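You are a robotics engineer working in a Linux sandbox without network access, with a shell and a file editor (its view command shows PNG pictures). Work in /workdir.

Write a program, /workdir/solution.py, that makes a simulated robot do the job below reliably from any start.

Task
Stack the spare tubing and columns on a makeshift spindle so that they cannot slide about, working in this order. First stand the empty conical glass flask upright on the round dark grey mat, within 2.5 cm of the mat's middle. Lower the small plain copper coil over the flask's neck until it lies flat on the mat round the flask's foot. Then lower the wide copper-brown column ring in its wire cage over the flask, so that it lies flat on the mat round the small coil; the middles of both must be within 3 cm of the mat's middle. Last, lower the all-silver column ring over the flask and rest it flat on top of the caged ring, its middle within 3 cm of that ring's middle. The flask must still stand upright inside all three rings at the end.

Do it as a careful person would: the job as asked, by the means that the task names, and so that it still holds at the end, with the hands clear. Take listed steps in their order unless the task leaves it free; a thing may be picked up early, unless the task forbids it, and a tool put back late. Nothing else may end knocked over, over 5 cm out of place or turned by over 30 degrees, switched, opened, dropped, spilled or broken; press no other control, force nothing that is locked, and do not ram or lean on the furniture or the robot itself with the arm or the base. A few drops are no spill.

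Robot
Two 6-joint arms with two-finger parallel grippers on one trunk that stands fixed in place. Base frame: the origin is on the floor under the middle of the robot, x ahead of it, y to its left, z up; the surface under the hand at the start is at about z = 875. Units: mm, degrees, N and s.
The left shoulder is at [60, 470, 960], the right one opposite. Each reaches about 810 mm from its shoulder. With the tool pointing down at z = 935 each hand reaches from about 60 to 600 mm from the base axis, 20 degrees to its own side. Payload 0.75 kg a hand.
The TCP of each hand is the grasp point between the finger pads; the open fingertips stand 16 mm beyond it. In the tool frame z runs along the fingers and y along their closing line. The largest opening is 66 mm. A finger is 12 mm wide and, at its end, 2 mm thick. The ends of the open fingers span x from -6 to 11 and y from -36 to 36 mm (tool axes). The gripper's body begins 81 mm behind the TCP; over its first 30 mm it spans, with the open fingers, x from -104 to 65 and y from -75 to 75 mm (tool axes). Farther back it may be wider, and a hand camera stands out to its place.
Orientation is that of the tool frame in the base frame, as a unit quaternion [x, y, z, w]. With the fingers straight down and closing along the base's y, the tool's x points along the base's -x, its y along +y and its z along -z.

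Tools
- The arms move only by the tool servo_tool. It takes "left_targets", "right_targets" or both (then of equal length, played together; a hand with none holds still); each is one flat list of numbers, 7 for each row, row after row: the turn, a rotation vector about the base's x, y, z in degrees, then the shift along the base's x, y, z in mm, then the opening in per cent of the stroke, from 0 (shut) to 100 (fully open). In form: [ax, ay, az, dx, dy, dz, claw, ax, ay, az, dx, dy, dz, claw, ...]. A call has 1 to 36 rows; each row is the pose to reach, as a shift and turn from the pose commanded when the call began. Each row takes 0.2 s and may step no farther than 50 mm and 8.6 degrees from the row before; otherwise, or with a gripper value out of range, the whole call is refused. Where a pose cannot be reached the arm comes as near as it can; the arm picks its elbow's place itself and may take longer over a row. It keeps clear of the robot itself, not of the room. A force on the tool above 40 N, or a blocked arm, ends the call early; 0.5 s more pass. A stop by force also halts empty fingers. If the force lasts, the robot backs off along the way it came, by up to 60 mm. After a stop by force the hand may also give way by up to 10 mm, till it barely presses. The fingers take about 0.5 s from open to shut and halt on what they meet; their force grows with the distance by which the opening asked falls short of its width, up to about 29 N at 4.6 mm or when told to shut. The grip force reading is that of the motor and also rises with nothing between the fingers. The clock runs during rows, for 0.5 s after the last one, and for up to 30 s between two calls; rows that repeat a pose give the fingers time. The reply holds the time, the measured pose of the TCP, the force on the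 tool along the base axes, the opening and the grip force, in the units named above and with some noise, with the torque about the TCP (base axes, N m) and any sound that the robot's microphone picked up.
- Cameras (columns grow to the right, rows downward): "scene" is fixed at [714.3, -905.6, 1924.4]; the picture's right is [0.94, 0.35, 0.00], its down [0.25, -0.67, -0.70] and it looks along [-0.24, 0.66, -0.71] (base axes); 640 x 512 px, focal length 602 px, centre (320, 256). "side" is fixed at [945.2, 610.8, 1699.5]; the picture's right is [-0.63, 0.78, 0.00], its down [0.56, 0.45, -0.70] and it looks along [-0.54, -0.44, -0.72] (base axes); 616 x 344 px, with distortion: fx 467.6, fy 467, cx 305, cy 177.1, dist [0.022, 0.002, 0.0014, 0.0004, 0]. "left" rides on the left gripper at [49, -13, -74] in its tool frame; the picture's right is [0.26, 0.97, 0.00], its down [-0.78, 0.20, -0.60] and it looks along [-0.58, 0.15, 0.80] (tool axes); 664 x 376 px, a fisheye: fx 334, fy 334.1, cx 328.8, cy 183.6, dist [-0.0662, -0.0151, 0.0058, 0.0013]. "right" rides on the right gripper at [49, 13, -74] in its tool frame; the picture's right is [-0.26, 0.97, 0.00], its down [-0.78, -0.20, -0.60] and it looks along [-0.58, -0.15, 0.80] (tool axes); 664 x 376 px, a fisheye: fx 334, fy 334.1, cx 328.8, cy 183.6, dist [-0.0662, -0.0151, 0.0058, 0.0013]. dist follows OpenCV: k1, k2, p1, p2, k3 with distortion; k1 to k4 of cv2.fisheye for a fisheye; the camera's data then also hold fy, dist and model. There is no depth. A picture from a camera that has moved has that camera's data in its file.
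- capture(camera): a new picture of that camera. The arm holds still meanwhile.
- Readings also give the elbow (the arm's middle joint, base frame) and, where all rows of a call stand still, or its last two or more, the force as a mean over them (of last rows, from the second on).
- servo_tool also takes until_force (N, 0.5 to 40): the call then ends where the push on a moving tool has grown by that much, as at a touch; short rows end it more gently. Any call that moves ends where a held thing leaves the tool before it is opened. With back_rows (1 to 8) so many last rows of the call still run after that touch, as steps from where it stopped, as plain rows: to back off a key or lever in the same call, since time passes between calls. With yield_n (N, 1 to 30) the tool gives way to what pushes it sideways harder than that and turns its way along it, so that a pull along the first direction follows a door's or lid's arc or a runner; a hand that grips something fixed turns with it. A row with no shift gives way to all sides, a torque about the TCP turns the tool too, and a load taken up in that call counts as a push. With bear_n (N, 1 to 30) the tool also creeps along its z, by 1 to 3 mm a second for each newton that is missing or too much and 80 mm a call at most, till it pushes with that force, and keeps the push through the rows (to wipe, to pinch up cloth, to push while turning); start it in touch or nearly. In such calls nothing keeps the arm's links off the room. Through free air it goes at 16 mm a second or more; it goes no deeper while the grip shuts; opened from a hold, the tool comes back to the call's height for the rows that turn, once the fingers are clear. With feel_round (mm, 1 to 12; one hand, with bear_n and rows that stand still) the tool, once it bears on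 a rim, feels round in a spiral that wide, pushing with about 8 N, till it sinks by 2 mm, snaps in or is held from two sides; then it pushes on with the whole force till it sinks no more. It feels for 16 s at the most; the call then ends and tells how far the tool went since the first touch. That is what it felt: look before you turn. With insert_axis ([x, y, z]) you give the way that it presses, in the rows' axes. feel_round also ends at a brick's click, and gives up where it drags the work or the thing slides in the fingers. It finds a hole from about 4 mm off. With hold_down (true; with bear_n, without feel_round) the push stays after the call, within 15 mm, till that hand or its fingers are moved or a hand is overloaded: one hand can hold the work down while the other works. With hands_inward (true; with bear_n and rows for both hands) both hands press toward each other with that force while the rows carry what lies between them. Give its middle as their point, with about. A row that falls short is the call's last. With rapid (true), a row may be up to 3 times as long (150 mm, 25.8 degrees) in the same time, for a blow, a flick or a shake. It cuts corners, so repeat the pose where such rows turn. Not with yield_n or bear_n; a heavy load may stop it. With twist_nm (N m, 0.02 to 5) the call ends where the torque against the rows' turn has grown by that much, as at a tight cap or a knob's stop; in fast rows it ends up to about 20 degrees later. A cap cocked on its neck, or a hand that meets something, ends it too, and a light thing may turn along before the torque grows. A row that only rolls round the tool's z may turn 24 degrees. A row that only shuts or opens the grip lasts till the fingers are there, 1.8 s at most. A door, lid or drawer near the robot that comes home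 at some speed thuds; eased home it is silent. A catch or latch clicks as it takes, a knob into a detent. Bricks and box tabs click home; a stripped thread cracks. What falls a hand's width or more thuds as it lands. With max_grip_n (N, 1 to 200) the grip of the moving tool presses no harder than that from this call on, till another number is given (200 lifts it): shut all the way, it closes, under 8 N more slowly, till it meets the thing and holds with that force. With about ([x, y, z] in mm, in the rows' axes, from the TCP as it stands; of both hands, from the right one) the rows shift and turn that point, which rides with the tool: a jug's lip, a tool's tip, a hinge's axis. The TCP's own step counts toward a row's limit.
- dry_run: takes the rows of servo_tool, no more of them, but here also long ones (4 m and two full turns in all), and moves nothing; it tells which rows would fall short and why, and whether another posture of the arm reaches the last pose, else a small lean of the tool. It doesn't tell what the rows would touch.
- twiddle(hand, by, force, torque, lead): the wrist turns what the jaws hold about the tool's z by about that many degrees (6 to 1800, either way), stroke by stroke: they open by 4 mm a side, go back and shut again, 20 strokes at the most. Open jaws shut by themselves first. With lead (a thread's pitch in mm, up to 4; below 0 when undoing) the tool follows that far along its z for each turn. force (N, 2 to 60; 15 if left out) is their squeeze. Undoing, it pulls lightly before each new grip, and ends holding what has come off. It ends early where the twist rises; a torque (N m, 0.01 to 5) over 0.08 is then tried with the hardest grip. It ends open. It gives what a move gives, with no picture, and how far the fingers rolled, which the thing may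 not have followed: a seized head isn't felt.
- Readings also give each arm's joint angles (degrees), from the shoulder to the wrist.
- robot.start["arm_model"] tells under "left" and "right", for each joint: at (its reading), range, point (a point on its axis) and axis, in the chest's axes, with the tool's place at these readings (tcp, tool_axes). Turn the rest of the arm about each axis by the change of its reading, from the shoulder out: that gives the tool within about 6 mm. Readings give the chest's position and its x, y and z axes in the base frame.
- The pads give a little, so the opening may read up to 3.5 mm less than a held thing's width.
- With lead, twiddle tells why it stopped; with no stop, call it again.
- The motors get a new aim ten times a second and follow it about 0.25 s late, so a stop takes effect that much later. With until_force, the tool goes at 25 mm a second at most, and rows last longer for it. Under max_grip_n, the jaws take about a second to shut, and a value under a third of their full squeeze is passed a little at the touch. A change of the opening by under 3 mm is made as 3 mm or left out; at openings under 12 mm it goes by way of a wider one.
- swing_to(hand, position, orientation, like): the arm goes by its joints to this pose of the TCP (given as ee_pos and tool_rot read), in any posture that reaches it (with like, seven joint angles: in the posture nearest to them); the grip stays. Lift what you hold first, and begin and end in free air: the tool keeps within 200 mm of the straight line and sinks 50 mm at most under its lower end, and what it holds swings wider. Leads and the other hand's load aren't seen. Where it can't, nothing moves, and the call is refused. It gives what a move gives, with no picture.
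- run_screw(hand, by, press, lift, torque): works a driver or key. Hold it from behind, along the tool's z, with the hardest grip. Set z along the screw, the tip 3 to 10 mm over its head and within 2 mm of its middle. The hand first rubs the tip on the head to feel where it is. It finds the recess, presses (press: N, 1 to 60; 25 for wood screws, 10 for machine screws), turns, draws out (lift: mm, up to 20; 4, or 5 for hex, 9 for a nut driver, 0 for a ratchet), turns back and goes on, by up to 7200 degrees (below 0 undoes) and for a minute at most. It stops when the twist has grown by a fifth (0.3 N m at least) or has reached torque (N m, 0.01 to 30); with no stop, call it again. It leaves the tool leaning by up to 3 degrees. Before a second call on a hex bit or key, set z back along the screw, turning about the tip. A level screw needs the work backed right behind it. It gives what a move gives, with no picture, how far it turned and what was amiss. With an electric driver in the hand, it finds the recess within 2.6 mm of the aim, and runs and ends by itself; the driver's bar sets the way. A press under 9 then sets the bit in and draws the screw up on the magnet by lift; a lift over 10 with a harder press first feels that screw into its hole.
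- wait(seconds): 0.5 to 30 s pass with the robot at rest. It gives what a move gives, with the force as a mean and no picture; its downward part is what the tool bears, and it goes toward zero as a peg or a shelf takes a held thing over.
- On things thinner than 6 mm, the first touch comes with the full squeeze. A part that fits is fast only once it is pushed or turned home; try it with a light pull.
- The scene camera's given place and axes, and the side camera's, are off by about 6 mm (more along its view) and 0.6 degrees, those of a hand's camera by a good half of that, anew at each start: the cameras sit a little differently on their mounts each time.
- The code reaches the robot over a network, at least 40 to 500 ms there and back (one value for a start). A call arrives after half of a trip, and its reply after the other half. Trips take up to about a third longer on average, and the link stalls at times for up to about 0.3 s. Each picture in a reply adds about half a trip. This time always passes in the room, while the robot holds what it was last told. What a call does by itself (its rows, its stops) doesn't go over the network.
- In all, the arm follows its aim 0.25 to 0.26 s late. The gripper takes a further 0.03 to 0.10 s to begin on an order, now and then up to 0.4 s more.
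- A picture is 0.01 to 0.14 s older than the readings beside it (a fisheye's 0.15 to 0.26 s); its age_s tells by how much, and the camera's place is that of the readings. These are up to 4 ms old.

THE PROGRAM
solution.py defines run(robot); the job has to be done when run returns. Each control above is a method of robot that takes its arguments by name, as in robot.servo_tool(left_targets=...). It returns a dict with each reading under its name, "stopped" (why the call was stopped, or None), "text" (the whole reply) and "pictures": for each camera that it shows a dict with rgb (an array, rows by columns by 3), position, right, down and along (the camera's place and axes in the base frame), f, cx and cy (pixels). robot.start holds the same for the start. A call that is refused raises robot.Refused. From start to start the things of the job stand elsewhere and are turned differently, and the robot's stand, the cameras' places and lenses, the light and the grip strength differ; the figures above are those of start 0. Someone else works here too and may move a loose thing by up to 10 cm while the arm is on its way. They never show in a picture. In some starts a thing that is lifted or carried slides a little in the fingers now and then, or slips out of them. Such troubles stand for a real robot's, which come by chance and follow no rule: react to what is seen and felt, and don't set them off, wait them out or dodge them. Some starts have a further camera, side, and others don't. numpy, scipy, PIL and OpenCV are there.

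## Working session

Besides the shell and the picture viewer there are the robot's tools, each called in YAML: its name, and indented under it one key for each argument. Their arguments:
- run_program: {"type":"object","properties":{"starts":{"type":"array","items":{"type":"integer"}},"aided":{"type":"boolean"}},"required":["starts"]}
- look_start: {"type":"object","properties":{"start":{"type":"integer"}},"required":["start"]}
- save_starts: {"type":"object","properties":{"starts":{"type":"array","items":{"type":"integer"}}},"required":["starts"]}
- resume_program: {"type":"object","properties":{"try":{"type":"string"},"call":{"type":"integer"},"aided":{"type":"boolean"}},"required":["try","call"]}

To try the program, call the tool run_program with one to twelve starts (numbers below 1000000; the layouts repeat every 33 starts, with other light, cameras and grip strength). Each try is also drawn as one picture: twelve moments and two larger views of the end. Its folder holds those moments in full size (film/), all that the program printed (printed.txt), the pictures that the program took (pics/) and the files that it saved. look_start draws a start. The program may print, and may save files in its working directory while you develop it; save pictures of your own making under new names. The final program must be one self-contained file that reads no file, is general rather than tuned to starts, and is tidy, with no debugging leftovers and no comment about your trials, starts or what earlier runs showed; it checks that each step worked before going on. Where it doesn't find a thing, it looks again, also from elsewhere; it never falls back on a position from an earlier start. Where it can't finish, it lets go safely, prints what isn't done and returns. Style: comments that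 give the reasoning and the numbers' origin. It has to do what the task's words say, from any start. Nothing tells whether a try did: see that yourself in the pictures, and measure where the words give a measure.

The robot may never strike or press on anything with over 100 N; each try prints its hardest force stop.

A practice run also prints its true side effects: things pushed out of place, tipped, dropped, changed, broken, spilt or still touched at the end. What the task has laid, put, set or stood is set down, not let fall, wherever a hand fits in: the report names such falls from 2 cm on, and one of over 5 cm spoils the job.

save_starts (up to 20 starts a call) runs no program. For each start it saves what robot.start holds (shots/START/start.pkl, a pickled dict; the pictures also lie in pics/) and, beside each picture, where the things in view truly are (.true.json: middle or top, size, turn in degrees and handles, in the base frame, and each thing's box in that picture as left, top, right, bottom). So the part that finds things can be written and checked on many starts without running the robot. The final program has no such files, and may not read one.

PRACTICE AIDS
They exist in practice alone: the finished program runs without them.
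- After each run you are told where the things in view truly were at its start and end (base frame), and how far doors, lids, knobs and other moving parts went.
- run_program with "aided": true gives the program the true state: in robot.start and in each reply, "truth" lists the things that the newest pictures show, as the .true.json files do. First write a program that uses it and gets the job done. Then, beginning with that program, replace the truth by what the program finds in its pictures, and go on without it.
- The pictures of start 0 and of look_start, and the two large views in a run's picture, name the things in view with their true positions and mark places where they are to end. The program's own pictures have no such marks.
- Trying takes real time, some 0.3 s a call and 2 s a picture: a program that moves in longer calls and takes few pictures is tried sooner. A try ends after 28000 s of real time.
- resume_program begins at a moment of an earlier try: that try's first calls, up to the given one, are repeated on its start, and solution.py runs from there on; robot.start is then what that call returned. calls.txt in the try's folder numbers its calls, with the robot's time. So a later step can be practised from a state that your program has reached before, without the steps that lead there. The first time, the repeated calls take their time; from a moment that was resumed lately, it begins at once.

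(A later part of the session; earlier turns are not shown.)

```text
truly, parts that move: crimping ram slides from 0 (shut) to 45 (open) mm: -0 at the start, -0 to -0 on the way, -0 at the end; crimping press lever turns from 0 (shut) to 65 (open) degrees: -0 at the start, -0 to -0 on the way, -0 at the end; sample reader scan key slides from 0 (shut) to 2 (open) mm: -0 at the start, -0 to -0 on the way, -0 at the end; vial upper drawer slides from 0 (shut) to 360 (open) mm: 0 at the start, 0 to 0 on the way, 0 at the end; vortex mixer speed dial turns from 0 (shut) to 240 (open) degrees: 0 at the start, 0 to 0 on the way, 0 at the end; sample prep upper drawer slides from 0 (shut) to 360 (open) mm: 0 at the start, 0 to 0 on the way, 0 at the end; block heater power switch turns from 0 (shut) to 20 (open) degrees: -0 at the start, -0 to -0 on the way, -0 at the end; block heater heat dial turns from 0 (shut) to 270 (open) degrees: 0 at the start, 0 to 0 on the way, 0 at the end
The stack stands.

start 207: the program ran to its end; ended at 203 s after 131 calls; force stops 0; side effects: none; picture: runs/031_start207/film.png
truly, at the start (base frame, mm): conical flask middle [496.0, 194.0, 928.0], turned 126.0 degrees; mouse mat middle [350.0, -75.0, 876.0], turned 176.0 degrees; tubing coil middle [369.0, 173.0, 883.0], turned -21.0 degrees; capillary column middle [380.0, 368.0, 892.0], turned -166.0 degrees; packed column middle [455.0, -449.0, 892.0], turned 21.0 degrees; autosampler vial middle [568.0, -75.0, 896.0], turned -90.0 degrees; autosampler vial middle [568.0, -9.0, 896.0], turned -90.0 degrees; autosampler vial middle [568.0, 35.0, 896.0], turned -90.0 degrees; crimp cap middle [580.0, -180.0, 958.0], turned -90.0 degrees; vial rack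 middle [590.0, -20.0, 885.0], turned -90.0 degrees; headspace vial middle [580.0, -180.0, 918.0], turned -90.0 degrees; crimp cap middle [580.0, -220.0, 958.0], turned -90.0 degrees; autosampler vial middle [612.0, -75.0, 896.0], turned -90.0 degrees; autosampler vial middle [612.0, -9.0, 896.0], turned -90.0 degrees; headspace vial middle [580.0, -220.0, 918.0], turned -90.0 degrees; autosampler vial middle [612.0, 35.0, 896.0], turned -90.0 degrees
truly, at the end (base frame, mm): conical flask middle [352.0, -76.0, 931.0], turned 76.0 degrees; mouse mat middle [350.0, -75.0, 876.0], turned 176.0 degrees; tubing coil middle [348.0, -73.0, 886.0], turned -44.0 degrees; capillary column middle [347.0, -73.0, 895.0], turned 90.0 degrees; packed column middle [350.0, -69.0, 929.0], turned 71.0 degrees; crimping ram middle [630.0, -460.0, 1028.0], slid to -0.0 (shut 0.0, open 45.0); crimping press lever middle [633.0, -505.0, 1242.0], turned to -0.0 degrees (shut 0.0, open 65.0); marker pen middle [555.0, 560.0, 884.0], turned -86.0 degrees; vortex mixer speed dial middle [595.0, 458.0, 911.0], turned to 0.0 degrees (shut 0.0, open 240.0); block heater power switch middle [574.0, 620.0, 919.0], turned to -0.0 degrees (shut 0.0, open 20.0); crimp cap middle [580.0, -260.0, 958.0], turned -90.0 degrees; block heater heat dial middle [564.0, 668.0, 917.0], turned to 0.0 degrees (shut 0.0, open 270.0); centrifuge tube middle [594.0, 262.0, 938.0], turned -90.0 degrees; headspace vial middle [580.0, -260.0, 918.0], turned -90.0 degrees; crimp cap middle [580.0, -220.0, 958.0], turned -90.0 degrees; vortex mixer cup middle [700.0, 430.0, 973.0], slid to -0.0 (shut 0.0, open 3.0)
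truly, parts that move: crimping ram slides from 0 (shut) to 45 (open) mm: -0 at the start, -0 to -0 on the way, -0 at the end; crimping press lever turns from 0 (shut) to 65 (open) degrees: -0 at the start, -0 to -0 on the way, -0 at the end; vial upper drawer slides from 0 (shut) to 360 (open) mm: 0 at the start, 0 to 0 on the way, 0 at the end; vortex mixer speed dial turns from 0 (shut) to 240 (open) degrees: 0 at the start, 0 to 0 on the way, 0 at the end; sample prep upper drawer slides from 0 (shut) to 360 (open) mm: 0 at the start, 0 to 0 on the way, 0 at the end; vortex mixer cup slides from 0 (shut) to 3 (open) mm: -0 at the start, -0 to -0 on the way, -0 at the end; block heater power switch turns from 0 (shut) to 20 (open) degrees: -0 at the start, -0 to -0 on the way, -0 at the end; sample prep lower drawer slides from 0 (shut) to 360 (open) mm: 0 at the start, 0 to 0 on the way, 0 at the end
The stack stands.

start 208: the program ran to its end; ended at 184 s after 130 calls; force stops 0; side effects: none; picture: runs/031_start208/film.png
truly, at the start (base frame, mm): conical flask middle [477.0, 200.0, 928.0], turned 37.0 degrees; mouse mat middle [390.0, 0.0, 876.0], turned -90.0 degrees; tubing coil middle [324.0, 180.0, 883.0], turned 105.0 degrees; capillary column middle [368.0, 470.0, 892.0], turned -2.0 degrees; packed column middle [416.0, -242.0, 892.0], turned -11.0 degrees; crimping ram middle [630.0, -360.0, 1028.0], slid to -0.0 (shut 0.0, open 45.0); sample reader scan key middle [593.0, -618.0, 898.0], slid to -0.0 (shut 0.0, open 2.0); crimping press lever middle [633.0, -405.0, 1242.0], turned to -0.0 degrees (shut 0.0, open 65.0); sample reader middle [665.0, -580.0, 950.0], turned -90.0 degrees; bench cloth middle [377.0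, -782.0, 876.0], its own corners [[266.0, -668.0, 876.0], [261.0, -885.0, 877.0], [481.0, -892.0, 876.0], [486.0, -674.0, 877.0]], 100% lying open; used vial pot middle [550.0, -770.0, 930.0], turned -90.0 degrees; vial upper drawer middle [440.0, -265.0, 734.0], slid to 0.0 (shut 0.0, open 360.0); crimp cap middle [580.0, -160.0, 958.0], turned -90.0 degrees; centrifuge tube middle [594.0, 258.0, 938.0], turned -90.0 degrees; headspace vial middle [580.0, -160.0, 918.0], turned -90.0 degrees; centrifuge tube middle [594.0, 362.0, 938.0], turned -90.0 degrees
truly, at the end (base frame, mm): conical flask middle [389.0, -8.0, 931.0], turned -12.0 degrees; mouse mat middle [390.0, 0.0, 876.0], turned -90.0 degrees; tubing coil middle [386.0, -1.0, 886.0], turned 55.0 degrees; capillary column middle [385.0, -2.0, 895.0], turned -130.0 degrees; packed column middle [386.0, -1.0, 929.0], turned 39.0 degrees; centrifuge tube middle [594.0, 362.0, 938.0], turned -90.0 degrees; crimping ram middle [630.0, -360.0, 1028.0], slid to -0.0 (shut 0.0, open 45.0); crimping press lever middle [633.0, -405.0, 1242.0], turned to -0.0 degrees (shut 0.0, open 65.0); vortex mixer speed dial middle [595.0, 558.0, 911.0], turned to 0.0 degrees (shut 0.0, open 240.0); sample reader scan key middle [593.0, -618.0, 898.0], slid to -0.0 (shut 0.0, open 2.0); marker pen middle [555.0, 660.0, 884.0], turned -86.0 degrees; centrifuge tube middle [646.0, 362.0, 938.0], turned -90.0 degrees; centrifuge tube middle [594.0, 258.0, 938.0], turned -90.0 degrees; bench cloth middle [377.0, -782.0, 876.0], its own corners [[266.0, -668.0, 876.0], [261.0, -885.0, 877.0], [481.0, -892.0, 876.0], [486.0, -674.0, 877.0]], 100% lying open; tube rack middle [620.0, 310.0, 905.0], turned -90.0 degrees; vortex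 mixer cup middle [700.0, 530.0, 973.0], slid to -0.0 (shut 0.0, open 3.0)
truly, parts that move: crimping ram slides from 0 (shut) to 45 (open) mm: -0 at the start, -0 to -0 on the way, -0 at the end; sample reader scan key slides from 0 (shut) to 2 (open) mm: -0 at the start, -0 to -0 on the way, -0 at the end; crimping press lever turns from 0 (shut) to 65 (open) degrees: -0 at the start, -0 to -0 on the way, -0 at the end; vial upper drawer slides from 0 (shut) to 360 (open) mm: 0 at the start, 0 to 0 on the way, 0 at the end; vortex mixer speed dial turns from 0 (shut) to 240 (open) degrees: 0 at the start, 0 to 0 on the way, 0 at the end; sample prep upper drawer slides from 0 (shut) to 360 (open) mm: 0 at the start, 0 to 0 on the way, 0 at the end; vortex mixer cup slides from 0 (shut) to 3 (open) mm: -0 at the start, -0 to -0 on the way, -0 at the end; block heater power switch turns from 0 (shut) to 20 (open) degrees: -0 at the start, -0 to -0 on the way, -0 at the end
The stack stands.

start 209: the program ran to its end; ended at 205 s after 130 calls; force stops 0; side effects: none; picture: runs/031_start209/film.png
truly, at the start (base frame, mm): conical flask middle [503.0, 224.0, 928.0], turned -108.0 degrees; mouse mat middle [390.0, 0.0, 876.0], turned -90.0 degrees; tubing coil middle [297.0, 240.0, 883.0], turned 176.0 degrees; capillary column middle [327.0, 418.0, 892.0], turned 5.0 degrees; packed column middle [391.0, -222.0, 892.0], turned -119.0 degrees; centrifuge tube middle [594.0, 362.0, 938.0], turned -90.0 degrees; crimping ram middle [630.0, -360.0, 1028.0], slid to -0.0 (shut 0.0, open 45.0); centrifuge tube middle [594.0, 258.0, 938.0], turned -90.0 degrees; sample reader scan key middle [593.0, -618.0, 898.0], slid to -0.0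 (shut 0.0, open 2.0); centrifuge tube middle [646.0, 362.0, 938.0], turned -90.0 degrees; tube rack middle [620.0, 310.0, 905.0], turned -90.0 degrees; centrifuge tube middle [646.0, 258.0, 938.0], turned -90.0 degrees; crimping press lever middle [633.0, -405.0, 1242.0], turned to -0.0 degrees (shut 0.0, open 65.0); autosampler vial middle [568.0, 135.0, 896.0], turned -90.0 degrees; sample reader middle [665.0, -580.0, 950.0], turned -90.0 degrees; bench cloth middle [377.0, -782.0, 876.0], its own corners [[266.0, -668.0, 876.0], [261.0, -885.0, 877.0], [481.0, -892.0, 876.0], [486.0, -674.0, 877.0]], 100% lying open
truly, at the end (base frame, mm): conical flask middle [389.0, -1.0, 931.0], turned -170.0 degrees; mouse mat middle [390.0, 0.0, 876.0], turned -90.0 degrees; tubing coil middle [385.0, 1.0, 886.0], turned 97.0 degrees; capillary column middle [384.0, 1.0, 895.0], turned -125.0 degrees; packed column middle [386.0, 1.0, 929.0], turned -69.0 degrees; crimping ram middle [630.0, -360.0, 1028.0], slid to -0.0 (shut 0.0, open 45.0); centrifuge tube middle [594.0, 362.0, 938.0], turned -90.0 degrees; crimping press lever middle [633.0, -405.0, 1242.0], turned to -0.0 degrees (shut 0.0, open 65.0); vortex mixer speed dial middle [595.0, 558.0, 911.0], turned to 0.0 degrees (shut 0.0, open 240.0); sample reader scan key middle [593.0, -618.0, 898.0], slid to -0.0 (shut 0.0, open 2.0); marker pen middle [555.0, 660.0, 884.0], turned -86.0 degrees; centrifuge tube middle [646.0, 362.0, 938.0], turned -90.0 degrees; centrifuge tube middle [594.0, 258.0, 938.0], turned -90.0 degrees; bench cloth middle [377.0, -782.0, 876.0], its own corners [[266.0, -668.0, 876.0], [261.0, -885.0, 877.0], [481.0, -892.0, 876.0], [486.0, -674.0, 877.0]], 100% lying open; tube rack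 middle [620.0, 310.0, 905.0], turned -90.0 degrees; vortex mixer cup middle [700.0, 530.0, 973.0], slid to -0.0 (shut 0.0, open 3.0)
truly, parts that move: crimping ram slides from 0 (shut) to 45 (open) mm: -0 at the start, -0 to -0 on the way, -0 at the end; sample reader scan key slides from 0 (shut) to 2 (open) mm: -0 at the start, -0 to -0 on the way, -0 at the end; crimping press lever turns from 0 (shut) to 65 (open) degrees: -0 at the start, -0 to -0 on the way, -0 at the end; vortex mixer speed dial turns from 0 (shut) to 240 (open) degrees: 0 at the start, 0 to 0 on the way, 0 at the end; vortex mixer cup slides from 0 (shut) to 3 (open) mm: -0 at the start, -0 to -0 on the way, -0 at the end; sample prep upper drawer slides from 0 (shut) to 360 (open) mm: 0 at the start, 0 to 0 on the way, 0 at the end; vial upper drawer slides from 0 (shut) to 360 (open) mm: 0 at the start, 0 to 0 on the way, 0 at the end; block heater power switch turns from 0 (shut) to 20 (open) degrees: -0 at the start, -0 to -0 on the way, -0 at the end
The stack stands.

start 210: the program ran to its end; ended at 217 s after 156 calls; force stops 0; side effects: none; picture: runs/031_start210/film.png
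truly, at the start (base frame, mm): conical flask middle [557.0, 267.0, 928.0], turned -14.0 degrees; mouse mat middle [428.0, -6.0, 876.0], turned -85.0 degrees; tubing coil middle [415.0, 201.0, 883.0], turned 161.0 degrees; capillary column middle [415.0, 475.0, 892.0], turned -179.0 degrees; packed column middle [434.0, -329.0, 892.0], turned 94.0 degrees; centrifuge tube middle [644.0, 258.0, 938.0], turned -90.0 degrees; crimp cap middle [630.0, -80.0, 958.0], turned -90.0 degrees; centrifuge tube middle [644.0, 362.0, 938.0], turned -90.0 degrees; autosampler vial middle [618.0, 135.0, 896.0], turned -90.0 degrees; crimp cap middle [630.0, -120.0, 958.0], turned -90.0 degrees; crimp cap middle [630.0, -160.0, 958.0], turned -90.0 degrees; headspace vial middle [630.0, -80.0, 918.0], turned -90.0 degrees; autosampler vial middle [618.0, 25.0, 896.0], turned -90.0 degrees; headspace vial middle [630.0, -120.0, 918.0], turned -90.0 degrees; autosampler vial middle [618.0, 91.0, 896.0], turned -90.0 degrees; headspace vial middle [630.0, -160.0, 918.0], turned -90.0 degrees
truly, at the end (base frame, mm): conical flask middle [431.0, -6.0, 931.0], turned -60.0 degrees; mouse mat middle [428.0, -7.0, 876.0], turned -85.0 degrees; tubing coil middle [425.0, -5.0, 886.0], turned 141.0 degrees; capillary column middle [424.0, -4.0, 895.0], turned 55.0 degrees; packed column middle [427.0, -3.0, 929.0], turned 177.0 degrees; crimping ram middle [680.0, -360.0, 1028.0], slid to -0.0 (shut 0.0, open 45.0); centrifuge tube middle [644.0, 362.0, 938.0], turned -90.0 degrees; crimping press lever middle [683.0, -405.0, 1242.0], turned to -0.0 degrees (shut 0.0, open 65.0); vortex mixer speed dial middle [645.0, 558.0, 911.0], turned to 0.0 degrees (shut 0.0, open 240.0);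 bench cloth middle [427.0, -782.0, 876.0], its own corners [[316.0, -668.0, 876.0], [311.0, -885.0, 877.0], [531.0, -892.0, 876.0], [536.0, -674.0, 877.0]], 100% lying open; marker pen middle [605.0, 660.0, 884.0], turned -86.0 degrees; sample reader scan key middle [643.0, -618.0, 898.0], slid to -0.0 (shut 0.0, open 2.0); centrifuge tube middle [644.0, 258.0, 938.0], turned -90.0 degrees; centrifuge tube middle [696.0, 362.0, 938.0], turned -90.0 degrees; block heater power switch middle [624.0, 720.0, 919.0], turned to -0.0 degrees (shut 0.0, open 20.0); tube rack middle [670.0, 310.0, 905.0], turned -90.0 degrees
truly, parts that move: crimping ram slides from 0 (shut) to 45 (open) mm: -0 at the start, -0 to -0 on the way, -0 at the end; crimping press lever turns from 0 (shut) to 65 (open) degrees: -0 at the start, -0 to -0 on the way, -0 at the end; vortex mixer speed dial turns from 0 (shut) to 240 (open) degrees: 0 at the start, 0 to 0 on the way, 0 at the end; sample prep upper drawer slides from 0 (shut) to 360 (open) mm: 0 at the start, 0 to 0 on the way, 0 at the end; block heater power switch turns from 0 (shut) to 20 (open) degrees: -0 at the start, -0 to -0 on the way, -0 at the end; sample prep lower drawer slides from 0 (shut) to 360 (open) mm: 0 at the start, 0 to 0 on the way, 0 at the end; sample reader scan key slides from 0 (shut) to 2 (open) mm: -0 at the start, -0 to -0 on the way, -0 at the end; vial upper drawer slides from 0 (shut) to 360 (open) mm: 0 at the start, 0 to 0 on the way, 0 at the end
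Setback: the left arm was stopped: stopped in row 8 (left hand): the held thing left the tool; the commanded pose is now the measured one
The stack stands.

start 211: the program ran to its end; ended at 289 s after 155 calls; force stops 0; side effects: none; picture: runs/031_start211/film.png
truly, at the start (base frame, mm): conical flask middle [502.0, 184.0, 928.0], turned 44.0 degrees; mouse mat middle [350.0, -42.0, 876.0], turned -80.0 degrees; tubing coil middle [337.0, 176.0, 883.0], turned 15.0 degrees; capillary column middle [343.0, 407.0, 892.0], turned 64.0 degrees; packed column middle [405.0, -381.0, 892.0], turned 41.0 degrees; centrifuge tube middle [594.0, 208.0, 938.0], turned -90.0 degrees; centrifuge tube middle [594.0, 312.0, 938.0], turned -90.0 degrees; autosampler vial middle [568.0, 85.0, 896.0], turned -90.0 degrees; tube rack middle [620.0, 260.0, 905.0], turned -90.0 degrees; centrifuge tube middle [646.0, 208.0, 938.0], turned -90.0 degrees; crimp cap middle [580.0, -130.0, 958.0], turned -90.0 degrees; autosampler vial middle [568.0, -25.0, 896.0], turned -90.0 degrees; centrifuge tube middle [646.0, 312.0, 938.0], turned -90.0 degrees; autosampler vial middle [568.0, 41.0, 896.0], turned -90.0 degrees; crimp cap middle [580.0, -170.0, 958.0], turned -90.0 degrees; headspace vial middle [580.0, -130.0, 918.0], turned -90.0 degrees
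truly, at the end (base frame, mm): conical flask middle [348.0, -42.0, 931.0], turned 4.0 degrees; mouse mat middle [350.0, -42.0, 876.0], turned -80.0 degrees; tubing coil middle [347.0, -37.0, 886.0], turned -50.0 degrees; capillary column middle [345.0, -38.0, 895.0], turned -67.0 degrees; packed column middle [347.0, -37.0, 929.0], turned 121.0 degrees; crimping ram middle [630.0, -410.0, 1028.0], slid to -0.0 (shut 0.0, open 45.0); crimping press lever middle [633.0, -455.0, 1242.0], turned to -0.0 degrees (shut 0.0, open 65.0); vortex mixer speed dial middle [595.0, 508.0, 911.0], turned to 0.0 degrees (shut 0.0, open 240.0); marker pen middle [555.0, 610.0, 884.0], turned -86.0 degrees; centrifuge tube middle [594.0, 312.0, 938.0], turned -90.0 degrees; block heater power switch middle [574.0, 670.0, 919.0], turned to -0.0 degrees (shut 0.0, open 20.0); crimp cap middle [580.0, -210.0, 958.0], turned -90.0 degrees; sample reader scan key middle [593.0, -668.0, 898.0], slid to -0.0 (shut 0.0, open 2.0); block heater heat dial middle [564.0, 718.0, 917.0], turned to 0.0 degrees (shut 0.0, open 270.0); centrifuge tube middle [646.0, 312.0, 938.0], turned -90.0 degrees; vortex mixer cup middle [700.0, 480.0, 973.0], slid to -0.0 (shut 0.0, open 3.0)
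truly, parts that move: crimping ram slides from 0 (shut) to 45 (open) mm: -0 at the start, -0 to -0 on the way, -0 at the end; crimping press lever turns from 0 (shut) to 65 (open) degrees: -0 at the start, -0 to -0 on the way, -0 at the end; vortex mixer speed dial turns from 0 (shut) to 240 (open) degrees: 0 at the start, 0 to 0 on the way, 0 at the end; sample prep upper drawer slides from 0 (shut) to 360 (open) mm: 0 at the start, 0 to 0 on the way, 0 at the end; block heater heat dial turns from 0 (shut) to 270 (open) degrees: 0 at the start, 0 to 0 on the way, 0 at the end; vortex mixer cup slides from 0 (shut) to 3 (open) mm: -0 at the start, -0 to -0 on the way, -0 at the end; sample reader scan key slides from 0 (shut) to 2 (open) mm: -0 at the start, -0 to -0 on the way, -0 at the end; block heater power switch turns from 0 (shut) to 20 (open) degrees: -0 at the start, -0 to -0 on the way, -0 at the end
Setback: the left arm was stopped: stopped in row 8 (left hand): the held thing left the tool; the commanded pose is now the measured one
The stack stands.
```

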